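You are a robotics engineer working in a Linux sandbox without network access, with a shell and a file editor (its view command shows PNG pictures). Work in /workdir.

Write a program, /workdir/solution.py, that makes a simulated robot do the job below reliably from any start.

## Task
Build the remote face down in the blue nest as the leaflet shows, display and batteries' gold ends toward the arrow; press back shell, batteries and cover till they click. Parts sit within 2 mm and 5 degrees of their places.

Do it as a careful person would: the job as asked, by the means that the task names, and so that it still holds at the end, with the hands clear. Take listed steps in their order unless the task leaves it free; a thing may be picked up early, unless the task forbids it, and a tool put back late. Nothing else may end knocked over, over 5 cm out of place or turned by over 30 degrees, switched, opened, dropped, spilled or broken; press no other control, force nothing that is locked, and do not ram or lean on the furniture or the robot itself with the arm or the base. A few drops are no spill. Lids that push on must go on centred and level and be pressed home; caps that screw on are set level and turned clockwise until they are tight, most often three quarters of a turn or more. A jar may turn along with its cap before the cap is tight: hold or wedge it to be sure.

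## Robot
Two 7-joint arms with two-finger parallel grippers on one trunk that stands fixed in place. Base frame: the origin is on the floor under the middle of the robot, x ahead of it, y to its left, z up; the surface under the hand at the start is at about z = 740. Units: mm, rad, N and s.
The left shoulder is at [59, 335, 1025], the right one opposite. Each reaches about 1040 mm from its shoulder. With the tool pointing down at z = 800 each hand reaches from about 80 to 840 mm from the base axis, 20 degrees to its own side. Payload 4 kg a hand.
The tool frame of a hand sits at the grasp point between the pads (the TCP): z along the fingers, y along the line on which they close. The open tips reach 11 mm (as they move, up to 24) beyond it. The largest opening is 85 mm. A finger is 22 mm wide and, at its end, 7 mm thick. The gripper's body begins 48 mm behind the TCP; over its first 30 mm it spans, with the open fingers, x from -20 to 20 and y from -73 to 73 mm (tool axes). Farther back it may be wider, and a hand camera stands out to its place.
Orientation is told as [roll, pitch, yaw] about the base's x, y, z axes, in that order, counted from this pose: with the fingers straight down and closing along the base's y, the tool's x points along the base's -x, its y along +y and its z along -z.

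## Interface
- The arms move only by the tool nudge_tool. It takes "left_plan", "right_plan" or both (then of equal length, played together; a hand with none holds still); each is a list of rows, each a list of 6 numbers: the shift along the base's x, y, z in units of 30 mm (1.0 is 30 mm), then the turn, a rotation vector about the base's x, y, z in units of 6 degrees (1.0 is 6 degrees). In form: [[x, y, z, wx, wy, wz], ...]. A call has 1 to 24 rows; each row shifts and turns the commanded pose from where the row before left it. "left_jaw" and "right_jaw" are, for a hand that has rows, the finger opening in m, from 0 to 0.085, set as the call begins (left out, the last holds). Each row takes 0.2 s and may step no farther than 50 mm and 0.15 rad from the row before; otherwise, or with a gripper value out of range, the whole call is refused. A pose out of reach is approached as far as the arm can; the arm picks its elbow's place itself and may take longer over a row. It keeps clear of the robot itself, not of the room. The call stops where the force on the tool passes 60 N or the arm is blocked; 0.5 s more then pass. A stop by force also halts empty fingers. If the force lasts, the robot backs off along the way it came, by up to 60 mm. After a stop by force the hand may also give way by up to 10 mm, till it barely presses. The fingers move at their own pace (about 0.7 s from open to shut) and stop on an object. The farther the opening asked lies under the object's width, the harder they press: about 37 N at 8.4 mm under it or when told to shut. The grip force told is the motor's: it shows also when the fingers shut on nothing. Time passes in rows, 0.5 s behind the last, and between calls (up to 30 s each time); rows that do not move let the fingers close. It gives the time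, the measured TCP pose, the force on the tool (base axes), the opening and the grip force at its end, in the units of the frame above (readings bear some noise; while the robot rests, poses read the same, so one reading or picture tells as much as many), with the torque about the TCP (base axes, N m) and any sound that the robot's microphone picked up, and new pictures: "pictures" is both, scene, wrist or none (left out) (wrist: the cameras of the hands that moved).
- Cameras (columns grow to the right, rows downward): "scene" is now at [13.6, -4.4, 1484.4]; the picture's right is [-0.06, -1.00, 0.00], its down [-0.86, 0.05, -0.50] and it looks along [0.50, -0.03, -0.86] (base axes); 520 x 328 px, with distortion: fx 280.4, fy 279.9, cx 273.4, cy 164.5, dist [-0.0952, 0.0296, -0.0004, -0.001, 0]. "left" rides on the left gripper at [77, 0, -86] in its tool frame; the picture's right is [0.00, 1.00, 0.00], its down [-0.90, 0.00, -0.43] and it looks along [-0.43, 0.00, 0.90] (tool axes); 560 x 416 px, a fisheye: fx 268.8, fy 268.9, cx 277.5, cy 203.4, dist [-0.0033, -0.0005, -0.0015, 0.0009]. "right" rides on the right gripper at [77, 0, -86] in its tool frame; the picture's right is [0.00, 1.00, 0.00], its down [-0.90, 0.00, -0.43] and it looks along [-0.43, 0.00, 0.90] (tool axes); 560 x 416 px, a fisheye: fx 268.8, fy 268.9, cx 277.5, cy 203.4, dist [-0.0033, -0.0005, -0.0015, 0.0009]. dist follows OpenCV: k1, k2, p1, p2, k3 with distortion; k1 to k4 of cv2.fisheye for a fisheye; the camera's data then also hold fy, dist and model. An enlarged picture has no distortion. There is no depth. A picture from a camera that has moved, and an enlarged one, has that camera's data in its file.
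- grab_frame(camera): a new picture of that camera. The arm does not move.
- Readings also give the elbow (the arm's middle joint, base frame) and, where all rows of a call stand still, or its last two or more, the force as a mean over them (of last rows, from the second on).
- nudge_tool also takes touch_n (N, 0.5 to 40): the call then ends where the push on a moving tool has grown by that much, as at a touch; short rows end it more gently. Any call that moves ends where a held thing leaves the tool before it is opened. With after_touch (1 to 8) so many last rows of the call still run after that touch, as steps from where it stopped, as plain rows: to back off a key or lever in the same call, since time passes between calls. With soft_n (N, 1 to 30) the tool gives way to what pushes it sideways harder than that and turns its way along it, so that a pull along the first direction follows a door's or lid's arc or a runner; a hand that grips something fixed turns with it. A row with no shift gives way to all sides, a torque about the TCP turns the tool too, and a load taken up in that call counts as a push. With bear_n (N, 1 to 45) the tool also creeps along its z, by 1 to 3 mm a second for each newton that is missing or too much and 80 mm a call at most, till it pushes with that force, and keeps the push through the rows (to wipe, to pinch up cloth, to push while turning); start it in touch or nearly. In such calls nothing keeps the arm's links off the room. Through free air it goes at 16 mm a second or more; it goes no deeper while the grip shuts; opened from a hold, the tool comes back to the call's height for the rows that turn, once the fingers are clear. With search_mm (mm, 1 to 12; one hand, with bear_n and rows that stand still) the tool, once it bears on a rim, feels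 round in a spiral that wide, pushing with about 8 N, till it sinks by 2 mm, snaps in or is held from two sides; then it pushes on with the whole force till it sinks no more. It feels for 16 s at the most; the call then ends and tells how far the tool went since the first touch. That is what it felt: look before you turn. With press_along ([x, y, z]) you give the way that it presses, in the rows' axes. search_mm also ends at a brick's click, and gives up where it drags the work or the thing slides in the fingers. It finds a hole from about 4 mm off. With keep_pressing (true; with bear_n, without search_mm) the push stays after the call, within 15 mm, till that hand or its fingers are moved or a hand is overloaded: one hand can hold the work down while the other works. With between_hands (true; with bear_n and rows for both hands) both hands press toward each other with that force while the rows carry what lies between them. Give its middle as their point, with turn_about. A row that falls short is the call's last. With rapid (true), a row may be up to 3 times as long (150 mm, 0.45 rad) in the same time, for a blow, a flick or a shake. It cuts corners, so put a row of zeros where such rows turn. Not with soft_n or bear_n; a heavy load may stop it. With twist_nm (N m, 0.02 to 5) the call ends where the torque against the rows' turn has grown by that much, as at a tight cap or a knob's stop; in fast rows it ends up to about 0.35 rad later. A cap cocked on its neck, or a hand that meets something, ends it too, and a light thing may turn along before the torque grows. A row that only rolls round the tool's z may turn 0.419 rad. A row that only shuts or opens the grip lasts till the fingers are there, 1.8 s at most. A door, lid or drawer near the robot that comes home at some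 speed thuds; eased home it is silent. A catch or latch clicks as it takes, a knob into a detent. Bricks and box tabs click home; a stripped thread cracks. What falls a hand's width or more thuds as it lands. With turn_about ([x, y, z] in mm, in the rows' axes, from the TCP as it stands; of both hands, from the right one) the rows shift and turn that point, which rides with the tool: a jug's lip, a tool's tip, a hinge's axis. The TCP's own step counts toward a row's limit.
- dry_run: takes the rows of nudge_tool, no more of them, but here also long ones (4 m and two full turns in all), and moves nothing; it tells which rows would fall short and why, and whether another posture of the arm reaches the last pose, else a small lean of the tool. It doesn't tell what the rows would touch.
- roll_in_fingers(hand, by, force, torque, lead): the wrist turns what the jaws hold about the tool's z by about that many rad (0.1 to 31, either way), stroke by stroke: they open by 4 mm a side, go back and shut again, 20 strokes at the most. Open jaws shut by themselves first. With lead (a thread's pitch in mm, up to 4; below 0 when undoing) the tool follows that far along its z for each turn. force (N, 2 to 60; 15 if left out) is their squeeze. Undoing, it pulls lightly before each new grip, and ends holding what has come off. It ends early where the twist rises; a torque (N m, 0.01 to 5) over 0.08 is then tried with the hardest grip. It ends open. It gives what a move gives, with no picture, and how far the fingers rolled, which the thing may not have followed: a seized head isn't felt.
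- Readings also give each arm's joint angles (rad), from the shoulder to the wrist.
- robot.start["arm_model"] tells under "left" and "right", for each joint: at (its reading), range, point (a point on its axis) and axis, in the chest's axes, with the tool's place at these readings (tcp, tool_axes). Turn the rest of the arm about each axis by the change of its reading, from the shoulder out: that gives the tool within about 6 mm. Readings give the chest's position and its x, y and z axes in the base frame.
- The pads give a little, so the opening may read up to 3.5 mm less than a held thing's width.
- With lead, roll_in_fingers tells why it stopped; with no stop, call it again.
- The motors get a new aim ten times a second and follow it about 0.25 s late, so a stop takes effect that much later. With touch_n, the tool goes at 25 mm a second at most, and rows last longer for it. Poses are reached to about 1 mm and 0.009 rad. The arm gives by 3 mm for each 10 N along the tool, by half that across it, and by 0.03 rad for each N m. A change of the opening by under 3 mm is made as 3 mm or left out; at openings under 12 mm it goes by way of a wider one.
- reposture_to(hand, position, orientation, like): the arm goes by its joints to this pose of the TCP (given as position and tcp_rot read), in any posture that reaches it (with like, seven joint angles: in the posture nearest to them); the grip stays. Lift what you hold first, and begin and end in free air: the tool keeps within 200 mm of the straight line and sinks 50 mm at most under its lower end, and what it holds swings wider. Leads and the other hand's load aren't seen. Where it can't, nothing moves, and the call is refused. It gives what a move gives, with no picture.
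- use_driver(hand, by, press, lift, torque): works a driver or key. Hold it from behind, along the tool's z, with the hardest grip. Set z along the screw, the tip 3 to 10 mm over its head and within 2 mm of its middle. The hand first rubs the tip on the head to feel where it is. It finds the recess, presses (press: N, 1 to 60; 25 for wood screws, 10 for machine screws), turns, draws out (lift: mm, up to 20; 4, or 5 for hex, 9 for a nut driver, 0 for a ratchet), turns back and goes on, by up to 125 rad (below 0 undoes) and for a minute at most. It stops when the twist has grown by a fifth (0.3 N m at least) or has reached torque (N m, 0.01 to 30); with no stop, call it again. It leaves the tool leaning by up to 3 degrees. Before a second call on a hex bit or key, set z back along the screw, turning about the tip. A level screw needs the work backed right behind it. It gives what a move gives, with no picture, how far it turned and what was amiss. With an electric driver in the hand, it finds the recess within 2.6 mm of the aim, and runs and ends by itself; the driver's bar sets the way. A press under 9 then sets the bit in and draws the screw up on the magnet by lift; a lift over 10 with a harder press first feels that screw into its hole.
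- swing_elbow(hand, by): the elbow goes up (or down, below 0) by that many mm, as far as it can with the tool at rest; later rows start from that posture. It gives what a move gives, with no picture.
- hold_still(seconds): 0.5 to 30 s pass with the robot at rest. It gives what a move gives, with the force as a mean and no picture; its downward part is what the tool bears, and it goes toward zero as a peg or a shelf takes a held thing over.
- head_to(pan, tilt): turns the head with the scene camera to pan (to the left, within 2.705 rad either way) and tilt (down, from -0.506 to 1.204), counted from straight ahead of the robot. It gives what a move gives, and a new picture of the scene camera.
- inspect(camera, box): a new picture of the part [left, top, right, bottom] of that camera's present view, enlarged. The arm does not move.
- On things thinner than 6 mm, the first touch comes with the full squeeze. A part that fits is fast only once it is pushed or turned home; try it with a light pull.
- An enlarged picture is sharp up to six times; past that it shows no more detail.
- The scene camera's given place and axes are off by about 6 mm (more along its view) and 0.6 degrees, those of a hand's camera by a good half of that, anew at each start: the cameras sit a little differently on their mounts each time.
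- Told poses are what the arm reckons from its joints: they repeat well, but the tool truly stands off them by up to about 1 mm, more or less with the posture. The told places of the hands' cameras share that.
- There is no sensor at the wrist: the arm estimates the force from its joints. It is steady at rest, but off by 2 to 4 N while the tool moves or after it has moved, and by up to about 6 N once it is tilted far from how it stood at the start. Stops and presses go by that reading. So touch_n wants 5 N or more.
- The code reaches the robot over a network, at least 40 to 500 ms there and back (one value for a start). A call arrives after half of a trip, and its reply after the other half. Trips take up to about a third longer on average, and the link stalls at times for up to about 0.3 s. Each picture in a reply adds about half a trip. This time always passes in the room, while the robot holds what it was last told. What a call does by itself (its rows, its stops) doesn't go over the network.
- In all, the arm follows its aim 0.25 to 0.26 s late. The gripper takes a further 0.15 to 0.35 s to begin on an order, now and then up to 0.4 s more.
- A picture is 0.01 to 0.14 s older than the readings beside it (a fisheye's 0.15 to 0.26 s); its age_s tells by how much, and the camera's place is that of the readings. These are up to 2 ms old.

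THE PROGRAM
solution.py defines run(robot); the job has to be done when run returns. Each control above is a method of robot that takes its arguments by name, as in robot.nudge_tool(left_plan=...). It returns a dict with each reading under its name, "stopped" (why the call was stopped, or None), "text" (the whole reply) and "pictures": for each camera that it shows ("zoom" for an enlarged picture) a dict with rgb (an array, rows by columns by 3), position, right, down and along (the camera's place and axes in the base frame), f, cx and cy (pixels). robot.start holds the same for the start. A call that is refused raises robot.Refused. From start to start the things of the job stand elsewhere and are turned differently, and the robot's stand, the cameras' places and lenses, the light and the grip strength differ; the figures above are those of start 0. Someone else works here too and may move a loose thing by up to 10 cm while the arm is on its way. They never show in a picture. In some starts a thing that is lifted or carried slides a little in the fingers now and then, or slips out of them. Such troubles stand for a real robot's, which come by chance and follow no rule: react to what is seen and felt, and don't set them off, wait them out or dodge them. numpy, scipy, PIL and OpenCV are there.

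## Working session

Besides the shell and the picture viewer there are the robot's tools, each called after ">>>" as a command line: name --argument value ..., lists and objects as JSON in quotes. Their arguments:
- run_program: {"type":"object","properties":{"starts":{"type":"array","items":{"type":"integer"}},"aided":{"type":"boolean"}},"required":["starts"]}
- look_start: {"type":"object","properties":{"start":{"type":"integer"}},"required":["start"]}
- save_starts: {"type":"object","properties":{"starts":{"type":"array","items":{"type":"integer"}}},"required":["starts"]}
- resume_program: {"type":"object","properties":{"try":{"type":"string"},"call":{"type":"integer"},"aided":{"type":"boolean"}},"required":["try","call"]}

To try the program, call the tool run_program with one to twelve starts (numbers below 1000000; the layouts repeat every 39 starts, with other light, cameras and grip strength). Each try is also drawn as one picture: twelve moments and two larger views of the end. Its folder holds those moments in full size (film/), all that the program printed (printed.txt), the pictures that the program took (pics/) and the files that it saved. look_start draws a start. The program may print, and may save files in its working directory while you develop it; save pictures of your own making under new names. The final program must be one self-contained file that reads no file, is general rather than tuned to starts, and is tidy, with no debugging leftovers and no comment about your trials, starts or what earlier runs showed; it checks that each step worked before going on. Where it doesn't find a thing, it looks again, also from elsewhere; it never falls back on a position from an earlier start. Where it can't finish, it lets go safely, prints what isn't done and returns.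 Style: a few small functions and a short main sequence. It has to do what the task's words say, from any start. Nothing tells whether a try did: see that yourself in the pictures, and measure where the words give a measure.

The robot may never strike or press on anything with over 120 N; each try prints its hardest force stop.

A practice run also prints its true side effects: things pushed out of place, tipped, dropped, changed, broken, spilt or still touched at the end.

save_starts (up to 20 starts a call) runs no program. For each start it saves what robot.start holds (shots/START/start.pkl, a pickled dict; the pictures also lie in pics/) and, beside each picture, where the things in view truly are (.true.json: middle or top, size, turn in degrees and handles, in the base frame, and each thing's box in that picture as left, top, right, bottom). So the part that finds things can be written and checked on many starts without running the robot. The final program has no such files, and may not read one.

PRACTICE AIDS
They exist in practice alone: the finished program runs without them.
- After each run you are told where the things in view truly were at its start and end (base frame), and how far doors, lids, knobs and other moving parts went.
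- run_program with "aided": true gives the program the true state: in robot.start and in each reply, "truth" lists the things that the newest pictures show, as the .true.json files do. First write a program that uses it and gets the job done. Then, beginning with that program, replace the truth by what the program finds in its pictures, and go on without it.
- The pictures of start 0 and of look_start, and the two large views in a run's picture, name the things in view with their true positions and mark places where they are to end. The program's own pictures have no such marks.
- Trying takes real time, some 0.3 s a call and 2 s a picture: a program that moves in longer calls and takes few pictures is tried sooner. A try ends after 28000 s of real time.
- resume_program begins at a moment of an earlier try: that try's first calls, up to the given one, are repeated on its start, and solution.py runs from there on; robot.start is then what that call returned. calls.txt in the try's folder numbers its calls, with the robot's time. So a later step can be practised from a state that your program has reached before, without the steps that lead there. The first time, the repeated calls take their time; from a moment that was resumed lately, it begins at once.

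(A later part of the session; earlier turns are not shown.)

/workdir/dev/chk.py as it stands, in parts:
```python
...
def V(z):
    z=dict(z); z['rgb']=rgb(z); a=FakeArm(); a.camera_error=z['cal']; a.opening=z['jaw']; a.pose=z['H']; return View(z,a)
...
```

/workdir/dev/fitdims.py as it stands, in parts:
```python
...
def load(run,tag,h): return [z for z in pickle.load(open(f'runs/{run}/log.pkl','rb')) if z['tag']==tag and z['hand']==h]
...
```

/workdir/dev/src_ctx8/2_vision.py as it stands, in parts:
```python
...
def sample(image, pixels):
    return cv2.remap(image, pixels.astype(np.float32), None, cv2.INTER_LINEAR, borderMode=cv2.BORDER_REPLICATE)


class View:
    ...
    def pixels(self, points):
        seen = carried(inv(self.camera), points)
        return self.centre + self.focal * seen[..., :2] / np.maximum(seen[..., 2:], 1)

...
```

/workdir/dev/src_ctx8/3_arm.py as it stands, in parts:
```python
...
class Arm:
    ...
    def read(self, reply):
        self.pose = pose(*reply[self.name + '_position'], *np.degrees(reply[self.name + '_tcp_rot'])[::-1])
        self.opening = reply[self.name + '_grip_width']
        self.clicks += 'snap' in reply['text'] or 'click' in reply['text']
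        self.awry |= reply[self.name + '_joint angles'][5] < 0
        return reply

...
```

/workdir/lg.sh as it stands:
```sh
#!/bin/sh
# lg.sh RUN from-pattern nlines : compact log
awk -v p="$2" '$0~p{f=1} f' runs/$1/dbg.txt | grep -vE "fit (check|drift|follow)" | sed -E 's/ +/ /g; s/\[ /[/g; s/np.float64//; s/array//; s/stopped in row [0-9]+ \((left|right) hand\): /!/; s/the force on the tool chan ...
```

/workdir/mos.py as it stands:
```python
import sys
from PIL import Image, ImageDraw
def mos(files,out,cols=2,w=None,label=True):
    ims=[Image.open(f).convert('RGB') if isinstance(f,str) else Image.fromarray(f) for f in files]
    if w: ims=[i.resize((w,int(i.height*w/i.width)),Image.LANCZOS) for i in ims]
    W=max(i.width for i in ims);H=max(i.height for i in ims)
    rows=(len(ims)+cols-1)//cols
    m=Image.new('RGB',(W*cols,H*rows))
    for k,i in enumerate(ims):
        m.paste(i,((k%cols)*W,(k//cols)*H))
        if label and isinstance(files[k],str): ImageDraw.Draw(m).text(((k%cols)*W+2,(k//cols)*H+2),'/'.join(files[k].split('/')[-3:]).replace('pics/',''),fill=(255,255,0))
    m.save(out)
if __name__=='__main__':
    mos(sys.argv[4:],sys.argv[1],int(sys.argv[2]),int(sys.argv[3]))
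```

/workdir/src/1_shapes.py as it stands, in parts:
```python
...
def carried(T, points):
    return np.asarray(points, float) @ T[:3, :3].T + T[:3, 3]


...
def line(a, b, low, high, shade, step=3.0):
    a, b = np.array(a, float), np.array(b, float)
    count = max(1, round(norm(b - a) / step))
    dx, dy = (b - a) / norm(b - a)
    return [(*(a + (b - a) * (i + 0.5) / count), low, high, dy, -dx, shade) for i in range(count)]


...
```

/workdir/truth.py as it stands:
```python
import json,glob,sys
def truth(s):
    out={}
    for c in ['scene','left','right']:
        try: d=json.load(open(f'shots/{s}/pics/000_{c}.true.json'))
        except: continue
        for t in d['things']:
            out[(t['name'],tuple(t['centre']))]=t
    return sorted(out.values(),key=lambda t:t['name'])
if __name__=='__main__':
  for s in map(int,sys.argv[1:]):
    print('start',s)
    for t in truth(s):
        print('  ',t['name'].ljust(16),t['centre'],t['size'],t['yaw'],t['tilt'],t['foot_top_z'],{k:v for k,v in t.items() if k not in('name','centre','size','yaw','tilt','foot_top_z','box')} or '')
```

```bash
cd /workdir && cat dev/e_vee.py; ls dev; for s in 8 11 14 16; do echo "=== $s"; ./lg.sh 052_start$s 'push_out' 44 150 | cut -c1-130; done
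```

```text
def shove(robot, L, host, H, d, w, secs, lag=28, every=30, pre=6):
    n = L.name
    L.move(raised(L.aim, 15), raised(H, 25), raised(H, 10), opening=w, step=20, rest=2); L.move(raised(H, 10), rest=2)
    r = L.move(raised(H, -6), step=2, touch_n=6); z0 = L.pose[2, 3]; p0 = L.pose[:3, 3].copy(); t0 = r['time']
    def tell(tag):
        f = np.array(r[n + '_wrist_force'])
        print(f'  {tag} {r["time"]-t0:.0f}s s {(L.pose[:3,3]-p0) @ d:.1f} side {(L.pose[:3,3]-p0) @ np.cross([0,0,1],d):.1f} z {L.pose[2,3]-z0:.1f} tilt {tilt(L.pose):.1f} F {-f @ d:.0f} {f @ np.cross([0,0,1],d):.0f} {f[2]:.0f} w {L.opening}', r['stopped'] or '', end=' |')
    aim = raised(L.pose, -pre); s = 0; last = t0
    while r['time'] - t0 < secs:
        gain = np.clip(lag - (s - (L.pose[:3, 3] - p0) @ d), 0, 10)
        s += gain
        goal = pose(*d * s) @ aim
        r = L.read(robot.nudge_tool(**{n + '_plan': L.rows([goal], 1.5) + [[0] * 6] * 2})); L.aim = goal
        if gain < 3 and not r['stopped']: r = L.read(robot.hold_still(seconds=15))
        tell('')
        if r['time'] - last > every:
            print(); say(robot, '      ', L, r, host); last = r['time']
        if r['stopped'] or (L.pose[:3, 3] - p0) @ d > 55: break
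    print()
    shot(L, L.pose[:3, 3] - [0, 0, 22], 120, 'pushed')
    if r['stopped']: L.aim = L.pose
    back = pose(*-d * 3) @ pose(*L.pose[:3, 3] - L.aim[:3, 3]) @ L.aim
    robot.nudge_tool(**{n + '_plan': L.rows([back, raised(back, 20)], 4)}); L.aim = raised(back, 20); say(robot, 'end', L, L.move(rest=2), host)
def run(robot):
    L, R = arms(robot); host = 'front shell'
    L.move(raised(L.aim, 25), step=10)
    t = truths(robot); D = tp(t['display']); D[2, 3] = TABLE
    c = carried(D, spots((-22, 22), (-19, 19), 0)); c = c[c[:, 0].argmin()]
    w = 12
    H = pose(c[0], c[1], TABLE) @ pose(pitch=12) @ pose(-11, 0, tip(w))
    print(six(H), six(tp(t[host])), six(D))
    shove(robot, L, host, H, np.array([1.0, 0, 0]), w, 420)
aid.py
arm0.py
cal.pkl
chk.py
e_gap.py
e_step.py
e_vee.py
e_vise.py
ed.py
elb.py
exp_full.py
exp_ir.py
exp_lift.py
exp_pull.py
exp_survey.py
fake.py
fitdims.py
geo.py
lib0.py
mkexp.sh
mv.py
off.py
overl.py
src_038
src_ctx4
src_ctx5
src_ctx8
stop_display.py
sum.sh
t_wedge.py
task_with_pull.py
=== 8
 push_out circuit board 
 mv r t380 [-121.1 -74.8 16.4 0.8 21.1 0.4] miss [0.7 0.2 4.6] F [1.4, 0.2, -0.9] w 0.0 22.9 !touch
 mv r t381 [-121.1 -74.8 16. 0.8 21.1 0.4] miss [0. 0. 5.6] F [-1.1, -2.0, 8.9] w 0.0 23.2 
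 mv r t386 [-106.7 -72.7 15.6 1.1 22.9 0.3] miss [-13.6 1.9 5.2] F [-22.3, -4.0, 15.1] w 0.0 23.2 
 mv r t390 [-104.7 -72.2 15.3 1.5 25. -0.1] miss [-26.4 2.4 4.9] F [-34.5, -1.2, 14.1] w 0.0 23.0 
 mv r t419 [-138.2 -74.5 14.5 0.5 20.5 0.6] miss [2.4 0.3 4.1] F [4.2, 0.7, 4.8] w 0.0 23.3 
 mv r t421 [-140.7 -74.9 35.3 0.6 20.8 0.5] miss [-0.1 -0.1 -0.1] F [0.6, 2.2, -2.3] w 0.0 25.9 
locate display 
 => display DISPLAY [72.1 -82.8 -9.8 43.7 4.3 -4.2] 
pick display ('left', ([-14. , 0. , 23.2, 0. , 0. , 0. ]), 38, (0.8))
 fit pick DISPLAY [64] q0.98 [72.4 -82.2 -9.8 43.6 4.2 -4.2] d [0.6 0.2 0. -0.1 -0. 0. ]
 mv l t464 [62.6 -89.3 12.7 43.5 4.1 -4.1] miss [0.3 0.2 -0.9] F [-1.2, -0.9, -2.4] w 44.0 0.0 
 mv l t466 [62.9 -89.6 14. 43.5 4.1 -4.2] miss F [-0.2, 0.0, 0.7] w 38.1 17.9 
insert 
 fit measure_grip DISPLAY [65] q0.91 [45.7 -0.4 26.3 0. -0.7 -0.3] d [-0.4 -0.3 0.1 -0.2 -0.8 -0.1]
 fit measure_grip DISPLAY [65] q0.92 [45.4 -0.4 26.7 -0. -0.5 -0.4] d [-0.7 -0.3 0.5 -0.2 -0.5 -0.2]
 fit measure_grip DISPLAY [66] q0.93 [46.2 -0.4 11.4 -0.2 -0.3 -0.2] d [0.3 -0.1 0.2 0.2 -0.3 -0.1]
 fit measure_grip DISPLAY [66] q0.93 [45.8 -0.4 11.9 -0.2 0. -0.3] d [-0.1 -0.1 0.7 0.2 0. -0.1]
 mv l t477 [32.6 0.2 26.5 -0.4 1.1 0. ] miss [-0.2 0.3 6.2] F [-1.8, -0.9, -1.6] w 38.1 18.5 !touch
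 mv l t480 [32.7 -0.7 26.8 -0.4 1.1 0.5] miss F [-1.2, -1.2, -3.2] w 43.2 0.2 
locate display 
 => display DISPLAY [45.9 -0.6 0.5 -0.3 -0.7 0. ] off [0.1 -0.2 -0.2 -0.3 -0.7 0. ]
Giving up: trial ends
Not in place: keypad, infrared window, circuit board, back shell, first battery, second battery, battery cover
cpu 33 MB 431 pictures 69 done ['front shell', 'display']
=== 11
 push_out circuit board 
 mv l t335 [-149.1 74.3 16.3 -0.5 22.2 -0.2] miss [0.4 -0.3 5.1] F [-0.5, 0.0, 2.9] w 10.5 0.0 !touch
 mv l t336 [-149.1 74.3 15.9 -0.5 22.1 -0.2] miss [0. 0. 5.6] F [-3.0, 1.7, 13.8] w 10.5 0.1 
 mv l t340 [-135.3 72.9 15.8 -0.7 24.2 -0.1] miss [-14.2 -1.2 5.5] F [-24.9, 0.3, 20.2] w 10.8 0.7 
 mv l t345 [-131.2 73.4 16. -0.7 26.4 0.3] miss [-24.4 -0.5 5.7] F [-34.6, 1.2, 17.9] w 11.5 19.1 
 mv l t368 [-122. 72.4 16.1 -1. 26.4 0.5] miss [-26.6 -1.5 5.8] F [-36.5, 0.2, 17.3] w 11.2 33.4 
 mv l t391 [-110.2 72.2 16.3 -1. 26.5 0.3] miss [-26.7 -1.6 6. ] F [-36.5, 0.0, 19.4] w 17.1 27.1 
 mv l t414 [-100.6 70.9 16.5 -1.1 26.6 0.2] miss [-26.4 -2.8 6.2] F [-37.6, -1.3, 20.3] w 16.4 18.8 
 mv l t435 [-72.9 70.8 14.9 -0.6 21.8 -0.5] miss [65. -3.9 4.6] F [-0.2, 1.9, 4.6] w 9.9 0.0 !the held thing left the tool; the co
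 mv l t437 [-72.5 71.3 40. -0.5 21.8 -0.5] miss [0.4 0.5 0.1] F [-0.5, 0.4, 1.7] w 9.9 0.1 
locate display 
 => display DISPLAY [-43. 71.9 -11.7 151. -0.1 -0.4] 
set_aside display 
 pick display ('left', ([-0. , 3.3, 23.6, -90. , -32. , 0. ]), 44, (3.3))
 fit pick DISPLAY [51] q0.97 [-43.7 72.1 -11.8 151.2 -0.1 -0.3] d [0.7 0.2 -0. 0.1 -0. 0.1]
 mv l t451 [-45.2 68.6 11.4 61.2 -32.6 0. ] miss [0.1 -0.4 0.2] F [-1.0, 0.4, 2.9] w 50.5 0.0 
 mv l t453 [-45. 68.6 12.6 61.3 -32.3 -0.2] miss F [-1.8, 0.3, 3.9] w 44.3 18.9 
 mv l t466 [-199.7 47.2 12.9 -89.4 -31.8 -0.2] miss [0.5 -0.2 3.5] F [-0.3, 0.9, 2.2] w 44.3 19.6 !touch
 mv l t468 [-199.7 47.2 12.9 -89.4 -31.8 -0.2] miss F [-0.1, 0.7, 1.5] w 48.7 0.1 
locate display 
 => display DISPLAY [-200.7 42.5 -12. 0.2 -1.1 -0.6] 
pick display ('left', ([-11.7, -0. , 24.5, 0. , 12. , 0. ]), 38, (0.8))
 fit pick DISPLAY [54] q1.00 [-200. 42.5 -12. 0. -1.1 -0.6] d [0.8 0. 0. -0.2 0. 0. ]
 mv l t490 [-212.2 42.6 12.2 0. 10.9 -0.7] miss [-0. -0.2 0.6] F [-0.2, 0.0, 3.0] w 44.3 0.5 
 mv l t492 [-211.9 42.9 13. 0.1 10.8 -0.5] miss F [-0.5, 0.6, 1.8] w 38.1 19.1 
insert 
 fit measure_grip DISPLAY [55] q0.98 [45.8 -1. 26.4 -0.8 0.4 0.1] d [0.3 -0.6 0.1 -0.8 0.3 0.2]
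 fit measure_grip DISPLAY [55] q0.96 [45.6 -1. 26.7 -0.7 0.7 0.8] d [0.1 -0.6 0.3 -0.7 0.7 0.9]
 fit measure_grip DISPLAY [56] q0.95 [45.6 -1. 11.7 -0. 0.3 0.3] d [0.1 0.1 0.1 0. 0. 0.1]
 fit measure_grip DISPLAY [56] q0.95 [45.3 -1. 12.2 0.1 0.7 0.8] d [-0.2 0.2 0.6 0.2 0.4 0.6]
 mv l t502 [34.4 -0.7 28.5 0.8 11.5 -0.5] miss [0.9 -0.5 5.7] F [0.1, 1.2, 4.1] w 38.1 19.2 !touch
 mv l t504 [32.3 0.8 28.9 0.9 11.6 0. ] miss F [-0.2, 0.0, 1.5] w 43.1 0.0 
locate display 
 => display DISPLAY [44. 0.4 1.1 -0. 1.2 -0.1] off [-1.1 0. 0.4 -0. 1.2 -0.1]
Giving up: trial ends
Not in place: keypad, infrared window, circuit board, back shell, first battery, second battery, battery cover
cpu 31 MB 430 pictures 59 done ['front shell', 'display']
=== 14
 push_out circuit board 
 mv l t342 [-148.8 -76.4 17.4 76.1 21.4 0.5] miss [1. 0. 6.5] F [2.7, 1.1, -0.3] w 20.8 0.0 !touch
 mv l t344 [-149.1 -76.4 16.9 76. 21.4 0.3] miss [-0.3 0. 5.5] F [1.6, 2.4, 8.1] w 20.8 0.6 
 mv l t348 [-148.8 -69.4 17.3 75.2 23.3 0. ] miss [-6.9 -20.1 5.9] F [-0.7, -20.6, 5.3] w 21.1 0.4 
 mv l t351 [-149.8 -67.1 17.4 75. 23.8 0.1] miss [-9.7 -24.9 6. ] F [-3.6, -26.1, 5.2] w 21.6 1.1 
 mv l t374 [-151.6 -57.7 17.2 75. 23.9 0.7] miss [-13.7 -24.3 5.8] F [-10.5, -23.0, 7.6] w 22.1 24.9 
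 mv l t396 [-150.2 -46.4 17.5 75. 23.9 1.2] miss [-14.9 -23.2 6.1] F [-12.3, -23.0, 9.0] w 23.2 16.9 
 mv l t419 [-148.6 -34.4 17.5 74.1 23.7 1.3] miss [-16.2 -22.6 6.1] F [-15.8, -19.8, 11.0] w 23.2 15.6 
 mv l t444 [-137.1 -38.8 19.9 76.2 21.4 -0.1] miss [11.5 37. 8.5] F [2.2, 1.6, 1.9] w 20.8 0.4 !the held thing left the tool; the 
 mv l t446 [-136.4 -38.5 43.9 76.2 21.4 -0.2] miss [0.7 0.3 -1. ] F [2.4, 3.5, 0.1] w 20.8 0.0 
locate display 
 => display DISPLAY [-151.6 -16.3 -11.9 121. -0.7 0.2] 
locate circuit board 
 => circuit board BOARD [-141.3 -53. -12. -40.8 0. 0.2] 
 caught [-31.8 21. 0. 161.8 -0.6 0.3] wedged True
untangle circuit board 
 brace circuit board 
 set_aside circuit board 
 pick circuit board ('left', ([4.6, 0. , 29. , 40. , 0. , 0. ]), 8, (0.1))
 fit pick BOARD [57] q0.79 [-140.7 -52.7 -11.9 -41.1 0. 0.2] d [0.3 0.5 0. -0.3 -0. 0. ]
 mv l t470 [-138. -55.5 16.6 -1. 0. -0.2] miss [-0.7 0.3 0.3] F [4.2, 1.8, -0.7] w 14.4 0.1 
 mv l t472 [-137.9 -55.4 16.9 -1. -0.1 -0.1] miss F [4.5, 2.1, 0.2] w 8.0 25.6 
 mv l t480 [-112.3 -64.5 18.6 25. 0. -0.3] miss [0.5 -0.4 3.8] F [3.0, 1.0, -1.2] w 8.0 25.9 !touch
 mv l t482 [-112.3 -64.5 18.4 25. 0. -0.3] miss F [3.3, 0.9, -1.7] w 12.8 0.0 
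locate display 
 => display DISPLAY [-141.3 -34.5 -11.6 146.8 1.7 -0.5] 
locate circuit board 
 => circuit board BOARD [-116.2 -63. -10.3 -15.1 -1.7 -0.6] 
 caught [-31.7 21. -0.2 161.9 -0.1 -0.6] wedged True
untangle circuit board 
 push_out circuit board 
 mv l t501 [-138.9 -60.3 18.6 74.4 22.5 -1.5] miss [0.3 -0.2 6.4] F [1.8, 2.6, 1.1] w 15.2 0.1 !touch
 mv l t502 [-138.5 -60.5 18.2 74.4 22.5 -1.7] miss [0.4 -0.2 5.6] F [0.7, 3.8, 9.6] w 15.7 0.5 
 mv l t507 [-138.1 -53.8 17.6 73.7 24.5 -1.8] miss [-6.5 -20.5 5. ] F [-1.0, -20.7, 4.1] w 14.7 0.0 
 mv l t510 [-138.8 -51.5 17.5 73.7 24.9 -1.6] miss [-9.1 -25.2 4.9] F [-3.6, -26.2, 3.9] w 14.7 0.0 
 mv l t533 [-139.1 -39.2 17.5 73.7 24.8 -0.9] miss [-12.3 -23.6 4.9] F [-8.9, -23.2, 6.5] w 16.0 2.0 
 mv l t556 [-135.5 -22.3 17.5 73.4 24.7 -0.9] miss [-12.4 -20.5 4.9] F [-12.3, -20.0, 9.5] w 14.4 10.8 
 mv l t586 [-143. -63.4 16.7 74.5 22.5 -0.8] miss [-2.2 4. 4.1] F [-4.0, 8.9, 12.0] w 13.1 5.5 
 mv l t587 [-140.9 -67. 37.3 74.4 22.9 -1.9] miss [-0.1 0.4 -0.3] F [2.9, 2.4, 0.1] w 16.0 0.1 
locate display 
 => display DISPLAY [-123.2 16.6 -12.6 125.2 0.1 -0.8] 
set_aside display 
 pick display ('left', ([-0. , -0. , 22.8, -90. , 0. , 0. ]), 44, (1.3))
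 fit pick DISPLAY [64] q0.95 [-123.2 16.8 -12.5 125.1 0.1 -0.8] d [0.2 -0.2 0. -0.1 -0. 0. ]
=== 16
 push_out front shell 
 mv l t244 [-139. 74.2 16.6 -1.3 22.2 0. ] miss [0.1 0.1 4.5] F [0.7, -0.5, 0.1] w 9.9 0.0 !touch
 mv l t245 [-138.9 73.6 16.2 -1.4 22.2 -0.1] miss [0.1 -0.6 5.6] F [-2.0, 0.3, 11.0] w 9.9 0.0 
 mv l t250 [-124.6 73.7 15.9 -1.5 24.5 0.1] miss [-13.6 0.1 5.3] F [-24.8, 3.6, 17.4] w 10.9 1.4 
 mv l t254 [-120.7 74. 15.8 -1.7 26.7 0.5] miss [-26.5 0.8 5.2] F [-32.2, 1.3, 13.5] w 10.4 1.0 
 mv l t276 [-119.6 73.9 15.8 -1.8 26.9 0.5] miss [-27.8 0.7 5.2] F [-33.6, 0.2, 12.0] w 10.9 1.2 
 mv l t298 [-119. 74.1 16. -1.6 26.9 0.5] miss [-27.9 0.9 5.4] F [-33.6, 0.0, 11.9] w 11.2 1.0 
 mv l t320 [-117.7 73.8 16. -1.6 26.9 0.5] miss [-27.9 0.7 5.4] F [-33.6, 0.1, 11.8] w 11.2 1.9 
 mv l t341 [-117.1 73.8 16.1 -1.6 26.9 0.5] miss [-27.9 0.7 5.5] F [-33.5, 0.1, 11.9] w 11.5 1.6 
 mv l t363 [-116.5 74. 15.9 -1.6 26.9 0.5] miss [-28. 0.9 5.3] F [-33.5, 0.2, 11.9] w 11.5 2.6 
 mv l t384 [-115.9 73.9 16. -1.5 26.6 0.7] miss [-28. 0.8 5.4] F [-33.1, -0.9, 12.5] w 11.5 16.1 
 mv l t406 [-115.4 73.6 16. -1.5 26.6 0.7] miss [-28. 0.5 5.4] F [-33.1, -0.9, 12.6] w 11.5 16.1 
 mv l t428 [-114.7 73.5 16.3 -1.8 26.9 0.3] miss [-28. 0.4 5.7] F [-33.6, -1.1, 12.7] w 11.2 16.4 
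 mv l t449 [-114.2 73.2 16.4 -1.9 26.9 0.3] miss [-28. 0.1 5.8] F [-33.5, -2.2, 13.0] w 11.2 15.9 
 mv l t471 [-113. 72.3 16.4 -1.8 26.9 0.3] miss [-27.9 -0.7 5.8] F [-33.2, -2.0, 14.0] w 11.2 15.7 
 mv l t492 [-112.3 71.8 16.6 -1.9 26.9 0.2] miss [-27.9 -1.2 6. ] F [-33.5, -2.8, 14.4] w 11.2 15.4 
 mv l t514 [-111.5 71.5 16.6 -1.9 26.9 0.1] miss [-27.9 -1.5 6. ] F [-33.3, -2.7, 14.5] w 10.9 15.1 
 mv l t536 [-110.6 70.7 16.4 -1.8 26.6 0.3] miss [-28.1 -2.3 5.8] F [-33.6, -3.7, 13.7] w 10.9 25.8 
 mv l t562 [-114.3 69.9 16.8 -1.8 22.5 -0.7] miss [-2.8 -3.7 6.2] F [0.0, -0.8, 2.1] w 9.9 0.0 !the held thing left the tool; the 
 mv l t564 [-113.7 70.6 41.5 -1.7 22.4 -0.6] miss [0.6 0.7 -0.3] F [-0.5, -0.2, -1.2] w 10.4 0.0 
locate front shell 
 => front shell FRONT [-120.6 51.1 -12.2 -90. -0.1 1.2] 
locate display 
 => display DISPLAY [-86.5 72.8 -12.3 -30.6 0.8 -0.3] 
 caught [-21.7 34.1 -0.7 59.4 1.9 -0.8] wedged True
untangle front shell 
 push_out front shell 
 mv l t589 [-114.7 70. 16.6 -0.1 20.6 -0.1] miss [0.4 0.1 4.8] F [0.7, -0.1, -0.9] w 11.2 0.0 !touch
 mv l t590 [-114.7 69.9 15.8 -0.1 20.6 0. ] miss [0. -0.1 5.2] F [-2.2, 1.3, 10.1] w 11.2 0.5 
 mv l t595 [-109.1 69.7 15.8 -0.1 24.6 0. ] miss [-22.4 -0.3 5.2] F [-30.8, 2.6, 14.2] w 15.2 15.0 
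 mv l t598 [-108.7 69.7 15.9 -0.3 25.5 0.1] miss [-27.6 -0.3 5.3] F [-32.9, -0.2, 13.1] w 15.2 14.8 
 mv l t619 [-107.6 70.3 16.1 -0.5 25.8 0.4] miss [-27.9 0.3 5.5] F [-31.5, -0.5, 11.7] w 13.6 16.1 
 mv l t641 [-107. 70.4 16.2 -0.5 25.7 0.5] miss [-28. 0.4 5.6] F [-30.7, -0.6, 12.3] w 13.6 16.1 
 mv l t663 [-105.5 70.6 16.4 -0.7 25.8 0.5] miss [-27.8 0.6 5.8] F [-31.1, -0.5, 11.9] w 13.6 15.5 
 mv l t684 [-104.6 70.3 16.1 -0.4 25.6 0.5] miss [-27.9 0.3 5.5] F [-30.4, -0.6, 12.6] w 13.6 15.9 
 mv l t706 [-102.9 70.1 16.8 -0.4 25.6 0.5] miss [-27.9 0.1 6.2] F [-31.0, -1.0, 12.5] w 13.1 15.5 
 mv l t728 [-101.3 70.1 17. -0.5 25.7 0.6] miss [-27.8 0.1 6.4] F [-30.2, -0.3, 13.2] w 13.1 15.0 
 mv l t750 [-99.1 70.2 17.5 -0.5 25.9 0.5] miss [-27.7 0.2 6.9] F [-31.1, -0.4, 12.3] w 12.8 24.8 
 mv l t771 [-97.3 70.1 17.5 -0.4 25.8 0.5] miss [-27.9 0.1 6.9] F [-30.7, -0.1, 12.6] w 12.5 24.7 
 mv l t793 [-67.5 67.6 19.2 -0.1 19.9 -0.6] miss [64.3 -2.4 8.6] F [0.9, -0.9, 2.0] w 11.2 0.1 !the held thing left the tool; the 
 mv l t795 [-66.6 68.8 44. 0. 19.9 -0.6] miss [0.9 1.2 -0.2] F [1.5, -0.3, -1.3] w 10.9 0.2 
locate front shell 
 => front shell FRONT [-121. 51.2 -11.3 -90. 0. 2. ] 
locate keypad 
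```

```bash
cd /workdir && python truth.py 0 | cut -c1-200; cat show.py crop.py dev/chk.py; grep -c . runs/052_start0/dbg.txt; ./lg.sh 052_start23 'brace' 40 150
```

```text
start 0
   back shell       [674.0, -80.0, 753.0] [50.0, 153.0, 17.0] -85.0 0 [744.0, 761.0] 
   battery cover    [702.0, -355.0, 743.0] [50.0, 63.0, 6.0] 117.0 0 [740.0, 746.0] 
   circuit board    [653.0, 429.0, 750.0] [43.0, 138.0, 12.0] -125.0 3 [740.0, 761.0] 
   display          [725.0, 275.0, 754.0] [38.0, 44.0, 5.0] -90.0 1 [752.0, 757.0] 
   front shell      [703.0, 242.0, 757.0] [50.0, 153.0, 8.0] 122.0 0 [752.0, 761.0] 
   infrared window  [676.0, -205.0, 749.0] [18.0, 4.0, 11.0] -86.0 0 [744.0, 755.0] 
   rubber keypad    [466.0, 88.0, 743.0] [42.0, 67.0, 6.0] 180.0 0 [740.0, 746.0] 
   small battery    [627.0, -156.0, 757.0] [10.0, 44.0, 10.0] -90.0 10 [751.0, 763.0] 
   small battery    [627.0, -231.0, 757.0] [10.0, 44.0, 10.0] -90.0 10 [751.0, 763.0] 
import pickle,sys
import numpy as np, cv2
from mos import mos
run=sys.argv[1]; L=pickle.load(open(f'runs/{run}/log.pkl','rb'))
cols=int(sys.argv[2]); w=int(sys.argv[3])
sel=sys.argv[4:]
exec(open('/workdir/dev/off.py').read())
def g(i,z):
    z=dict(z); z['rgb']=rgb(z)
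    if z.get('fits'):
        a=FakeArm(); a.camera_error=z['cal']; a.opening=z['jaw']; a.pose=z['H']
        last={n:(globals()[n],T) for who,n,T,q,g0 in sorted(z['fits'],key=lambda f:f[3]) if n}
        im=draw(View(z,a),list(last.values()))
        cv2.putText(im,f"{i} {z.get('tag','')}",(4,20),0,0.7,(255,255,0),2); return im
    im=np.clip(z['rgb']*(235/np.percentile(z['rgb'],99.5)),0,255).astype(np.uint8).copy()
    cv2.putText(im,f"{i} {z.get('tag','')}",(4,20),0,0.7,(255,255,0),2); return im
idx=[]
for s in sel:
    if ':' in s: a,b=s.split(':'); idx+=list(range(len(L)))[int(a or 0):int(b) if b else None]
    elif s.lstrip('-').isdigit(): idx.append(int(s))
    else: idx+=[i for i,z in enumerate(L) if s in z.get('tag','')]
mos([g(i,L[i]) for i in idx or range(len(L))],'/tmp/m.png',cols,w)
"""crop.py RUN cols width mm [SHAPE] idx... : crops round the last best non-nest fit, with overlay"""
import sys,pickle
exec(open('/workdir/dev/off.py').read())
L=pickle.load(open(f'runs/{sys.argv[1]}/log.pkl','rb')); mm=float(sys.argv[4]); w=int(sys.argv[3]); out=[]
want=None
for i in sys.argv[5:]:
    if not i.lstrip('-').isdigit(): want=i; continue
    i=int(i)
    z=dict(L[i]); z['rgb']=rgb(z); a=FakeArm(); a.camera_error=z['cal']; a.opening=z['jaw']; a.pose=z['H']; v=View(z,a)
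    who,n,T,q,g=max([f for f in z['fits'] if f[1] not in('NEST','RIM') and f[0]!='follow_shell' and want in (None,f[1])],key=lambda f:f[3])
    c=v.pixels(T[:3,3]); r=mm/2*v.focal/carried(inv(v.camera),T[:3,3])[2]; k=w/2/r
    M=np.float32([[k,0,w/2-k*c[0]],[0,k,w/2-k*c[1]]])
    im=cv2.warpAffine(np.clip((z['rgb']/np.percentile(z['rgb'],99.5))**.8*245,0,255).astype(np.uint8),M,(w,w),flags=cv2.INTER_CUBIC)
    P=carried(T,outline(globals()[n],T,v.camera[:3,3])[0])
    for u in (v.pixels(P[v.shows(P)])-c)*k+w/2: cv2.circle(im,(int(u[0]*16),int(u[1]*16)),16,(255,0,255),-1,cv2.LINE_AA,4)
    cv2.putText(im,f"{i} {n} {q:.2f}",(4,20),0,0.6,(255,255,0),2); out.append(im)
mos(out,'/tmp/m.png',int(sys.argv[2]),w)
exec(open('/workdir/dev/off.py').read())
def V(z):
    z=dict(z); z['rgb']=rgb(z); a=FakeArm(); a.camera_error=z['cal']; a.opening=z['jaw']; a.pose=z['H']; return View(z,a)
def pairs(run,name=None):
    L=pickle.load(open(f'/workdir/runs/{run}/log.pkl','rb')); i=0
    while i<len(L)-1:
        F=[f for f in L[i]['fits'] if f[0]=='check' and name in (None,f[1])]
        if F: yield i,[V(L[i]),V(L[i+1])],F; i+=1
        i+=1
def nestof(run): return true_nest(int(run.split('start')[1]))
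def runs(*pats): return sorted(f.split('/')[-2] for p in pats for f in glob.glob(f'/workdir/runs/{p}/log.pkl'))
def multi(views, shape, guess, doubt):
    tries=[fit(views,shape,guess@pose(x,y),(1.2,.7,.5),doubt) for x,y in product((-1.3,0,1.3),repeat=2)]
    return max(tries+[fit(views,shape,guess,(4,3,2,1.2,.7,.5),doubt)],key=lambda f:f[1])
723
 brace circuit board 
 set_aside circuit board 
 pick circuit board ('left', ([4.6, -0. , 29. , 0. , 0. , 0. ]), 8, (0.0))
 fit pick BOARD [43] q0.73 [-199. 146. -11.2 0.1 0. 0.2] d [0. 0.2 -0. 0.2 0. -0. ]
 mv l t288 [-194.3 145.7 16.8 0.5 0. 0.2] miss [0.2 -0.2 -0.3] F [-1.7, 0.8, 0.8] w 14.4 0.0 
 mv l t290 [-194.3 145.7 17. 0.5 -0.1 0.2] miss F [-1.7, 0.7, 0.8] w 8.2 24.7 
 mv l t297 [-96.4 80.5 19.4 -11. -0.1 -0. ] miss [0.1 -0.1 5.2] F [-0.5, 1.2, 0.0] w 8.2 25.0 !touch
 mv l t299 [-96.3 80.6 20.6 -11. -0.1 -0. ] miss F [-1.7, 1.1, -0.3] w 12.9 0.0 
locate display 
 => display DISPLAY [-143.8 94.5 -10.1 -86.6 4.6 0.9] 
locate circuit board 
 => circuit board BOARD [-100.2 81.7 -9.8 -10.8 -0.1 5.3] 
 caught [-45.2 4.4 -0.6 -75.9 -0.5 -0.5] wedged True
untangle circuit board 
 push_out circuit board 
 mv l t319 [-154. 68.2 15.4 79.3 16.7 -0. ] miss [0.7 0.1 4.4] F [0.0, 1.0, 2.6] w 18.7 0.3 !touch
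 mv l t320 [-153.8 68.1 14.9 79.2 16.6 -0.1] miss [0.2 -0.1 5.5] F [-2.2, 2.8, 13.1] w 19.1 0.8 
 mv l t325 [-150.3 88.5 15.1 78.3 17.3 -0.6] miss [-1.5 -7.2 5.7] F [-3.6, -8.7, 10.8] w 18.7 0.8 
 mv l t330 [-145.2 110.9 14.9 78.4 17.2 -0.8] miss [-0.3 -5.5 5.5] F [-1.1, -6.5, 10.1] w 19.1 0.1 
 mv l t359 [-155. 54.4 14.1 79.1 16.2 -0.3] miss [2.5 4.6 4.7] F [-0.1, 8.7, 10.2] w 19.1 0.8 
 mv l t361 [-158. 49.5 34.7 79.1 16.7 -0.3] miss [-0.5 -0.3 0.3] F [0.9, 0.9, -1.2] w 18.7 0.0 
locate display 
 => display DISPLAY [-125.9 139. -10.8 -113.8 1.7 2.9] 
pick display ('left', ([-14. , 0. , 23.7, -0. , 0. , 0. ]), 38, (2.3))
 fit pick DISPLAY [50] q0.95 [-126. 138.2 -10.7 -113.9 1.7 2.9] d [0.7 0.2 0. -0.1 -0. -0. ]
 mv l t378 [-121.4 151. 13. -114. 1.5 3.1] miss [0.2 0.1 0.4] F [-1.0, 0.5, 3.3] w 44.1 0.1 
 mv l t381 [-121.4 150.3 14.1 -113.8 1.5 3.1] miss F [-2.1, 0.3, 4.8] w 37.8 18.1 
insert 
 fit measure_grip DISPLAY [51] q0.95 [44.8 0.6 26.3 0.1 -1. -0. ] d [0.2 -0. 0.2 0. -0.8 0. ]
 fit measure_grip DISPLAY [51] q0.94 [44.4 0.6 26.8 0.1 -0.8 0. ] d [-0.2 0. 0.7 0.1 -0.6 0.1]
 fit measure_grip DISPLAY [52] q0.95 [45. 0.1 11. 0.1 0.3 -0.1] d [-0.6 -0. 0. 0. 0. 0. ]
 fit measure_grip DISPLAY [52] q0.96 [44.9 0.1 11.2 0.2 0.4 -0.1] d [-0.7 -0. 0.2 0. 0.1 0.1]
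 mv l t396 [32.4 -1.1 31.7 0.2 0.7 -0.1] miss [0.2 -1. 10.3] F [0.9, -0.5, 0.7] w 37.8 18.8 !touch
 mv l t399 [31.9 0.7 32.3 0.2 0.8 0.4] miss F [0.9, -0.3, 0.7] w 43.3 0.2 
locate display 
 => display DISPLAY [44.4 0.7 10.9 -1. 8.2 -5. ] off [-1.1 0. 10.2 -1.2 8.2 -5. ]
pick display ('right', ([-12.3, 0. , 24.4, 0. , -12. , 0. ]), 38, (0.7))
 fit pick DISPLAY [55] q0.98 [44.6 0.3 10.9 -1. 8.2 -5. ] d [0.3 -0.4 -0. 0. 0. 0. ]
 mv r t421 [36. 2.7 36.1 0.3 -3.8 -4.7] miss [-0. 0.2 0.1] F [-0.5, 0.3, -0.1] w 44.5 0.1 
 mv r t423 [36. 2.9 36.2 0.3 -3.8 -4.7] miss F [-0.4, 0.2, 0.1] w 37.8 18.4 
```

```bash
cd /workdir && grep -n "fit check BOARD" runs/052_start23/dbg.txt | sed -n 1,12p | cut -c1-120; grep -n "fit check FRONT" runs/052_start0/dbg.txt | sed -n 1,6p | cut -c1-120; cat dev/off.py | head -60
```

```text
7:      fit check BOARD [18, 19] q0.74 [ 65.5 258.5   0.1  75.7   0.3  -0.2] d [-0.4 -0.2 -0.3 -0.3  0.1  3.6]
8:      fit check BOARD [18, 19] q0.74 [ 65.5 258.5   0.1  75.7   0.3  -0.2] d [-0.   0.  -0.   0.  -0.  -0.1]
9:      fit check BOARD [18, 19] q0.52 [  75.5  294.1    4.3 -104.8    1.3    4.9] d [-0.3 -0.1 -0.5 -0.1  0.3 -0.7]
63:      fit check BOARD [34, 35] q0.70 [ 65.9 258.2   0.3  75.7   0.5   0.2] d [-0.2 -0.5  0.2  0.   0.2  0.4]
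64:      fit check BOARD [34, 35] q0.70 [ 65.9 258.2   0.3  75.7   0.5   0.2] d [ 0.  -0.   0.   0.   0.1  0. ]
65:      fit check BOARD [34, 35] q0.49 [  74.6  292.4    0.1 -104.3   -0.1    0.1] d [ 0.7 -0.  -0.3  0.  -0.5 -0.2]
81:      fit check BOARD [41, 42] q0.73 [-199.   145.8  -11.2   -0.1   -0.     0.2] d [ 0.2 -0.3  0.8  0.2 -0.   0.2]
82:      fit check BOARD [41, 42] q0.73 [-199.   145.8  -11.2   -0.1   -0.     0.2] d [-0. -0.  0. -0. -0. -0.]
83:      fit check BOARD [41, 42] q0.52 [-189.7  145.8  -11.   179.9   -0.2    0. ] d [-0.8 -0.  -0.1 -0.   0.2 -0.1]
99:      fit check BOARD [46, 47] q0.66 [-100.2   81.7   -9.8  -10.8   -0.1    5.3] d [ 0.9  0.3  1.2  0.5 -0.1  5.3]
100:      fit check BOARD [46, 47] q0.66 [-100.2   81.7   -9.8  -10.8   -0.1    5.4] d [ 0. -0. -0.  0. -0. -0.]
101:      fit check BOARD [46, 47] q0.47 [-79.1  77.3  -7.6 -10.5   0.6   0.5] d [ 0.8  0.1 -0.8  0.2  0.9  0.7]
17:      fit check FRONT [18, 19] q0.84 [  27.   182.3    0.3 -147.8    0.3   -0.2] d [-0.2 -0.6 -0.4  0.  -0.3 -0. ]
33:      fit check FRONT [25, 26] q0.85 [-234.9  -95.8  -11.9    0.2    0.4   -0.3] d [-0.2 -0.1  0.1  0.   0.4 -0.3]
49:      fit check FRONT [30, 31] q0.83 [-112.2  -77.5   -9.4    4.1   -2.2   -1. ] d [-0.4  0.4  1.6 -0.2 -2.2 -1. ]
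63:      fit check FRONT [34, 35] q0.27 [-111.5  -73.6  -12.3   -0.6    0.9   -0.4] d [ 0.9  3.9 -2.8 -4.7  3.1  0.4]
64:      fit check FRONT [34, 35] q0.84 [-111.5  -69.7  -11.4   -4.4    0.5   -0.7] d [ 0.  0.  0. -0. -0.  0.]
65:      fit check FRONT [34, 35] q0.50 [-100.5  -70.5  -11.2   -4.3    0.4   -0.7] d [-0.   0.  -0.  -0.   0.1 -0.1]
"""offline helpers: load the real source without the task, and logged pictures as Views"""
import sys, glob, pickle, time
sys.path.insert(0,'/workdir')
for f in ('1_shapes','2_vision','3_arm','4_bench','5_task'): exec(open(f'/workdir/src/{f}.py').read())
from truth import truth
from mos import mos
np.set_printoptions(suppress=True,linewidth=200,precision=2)
MOUNT=pose(-77,0,86); MOUNT[:3,:3]=np.array([[0,1,0],[.9026,0,.4305],[.4305,0,-.9026]]).T
class FakeArm:
    def __init__(s): s.mount=MOUNT; s.camera_error=np.eye(4); s.opening=85
def rgb(z): return z['rgb'] if z['rgb'].ndim==3 else cv2.imdecode(z['rgb'],1)
def views(path,arms=None,keep=lambda z:True):
    arms=arms or {'left':FakeArm(),'right':FakeArm()}; V=[]
    for z in pickle.load(open(path,'rb')):
        if not keep(z): continue
        a=arms.get(z.get('hand'))
        if a: a.opening=z.get('jaw',85); a.pose=camera_pose(z)@inv(MOUNT)
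        z['rgb']=rgb(z)
        if 'cal' in z and a: a.pose=z['H']; a.camera_error=z['cal']
        v=View(z,a); v.z=z; V.append(v)
    return V,arms
def true_nest(s):
    b1=max([t for t in truth(s%39) if t['name']=='small battery'],key=lambda t:t['centre'][1])
    return pose(b1['centre'][0]+48,b1['centre'][1]+215.7,752)
def draw(v,items,reach=None):
    im=np.clip(v.rgb*(235/np.percentile(v.rgb,99.5)),0,255).astype(np.uint8).copy()
    for shape,T in items:
        P=carried(T,outline(shape,T,v.camera[:3,3])[0])
        for u in v.pixels(P[v.shows(P)]): cv2.circle(im,(int(u[0]*16),int(u[1]*16)),12,(255,0,0),-1,cv2.LINE_AA,4)
    return im
SH={'front shell':FRONT,'back shell':BACK,'rubber keypad':KEYPAD,'display':DISPLAY,'circuit board':BOARD,'battery cover':COVER,'infrared window':WINDOW,'small battery':BATTERY}
```

```bash
cd /workdir && cat > /tmp/ortho.py <<'E'
exec(open('/workdir/dev/chk.py').read())
ims=[]
for run,idx,yc in (('052_start23',(46,47),74),('052_start0',(30,31),-74)):
    L=pickle.load(open(f'/workdir/runs/{run}/log.pkl','rb')); st=pickle.load(open(f'/workdir/runs/{run}/state.pkl','rb'))
    for i in idx:
        v=V(L[i]); k=5
        g=np.moveaxis(np.mgrid[:800,:600],0,2)/k
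        P=np.dstack([-20-g[...,0], yc+60-g[...,1], np.full(g.shape[:2],-8.)])
        im=sample(v.rgb,v.pixels(carried(st['nest'],P))); im=np.clip((im/np.percentile(im,99.5))**.9*245,0,255).astype(np.uint8).copy()
        for y in (104,100,44.7):
            c=int((yc+60-np.sign(yc)*y)*k); 
            for r in range(0,800,40): cv2.line(im,(c,r),(c,r+8),(255,0,0),1)
        r=int((92.5-20)*k)
        for c in range(0,600,40): cv2.line(im,(c,r),(c+8,r),(255,0,0),1)
        ims.append(im)
mos(ims,'/tmp/m.png',4,480)
E
python /tmp/ortho.py
```

```text
(no output)
```

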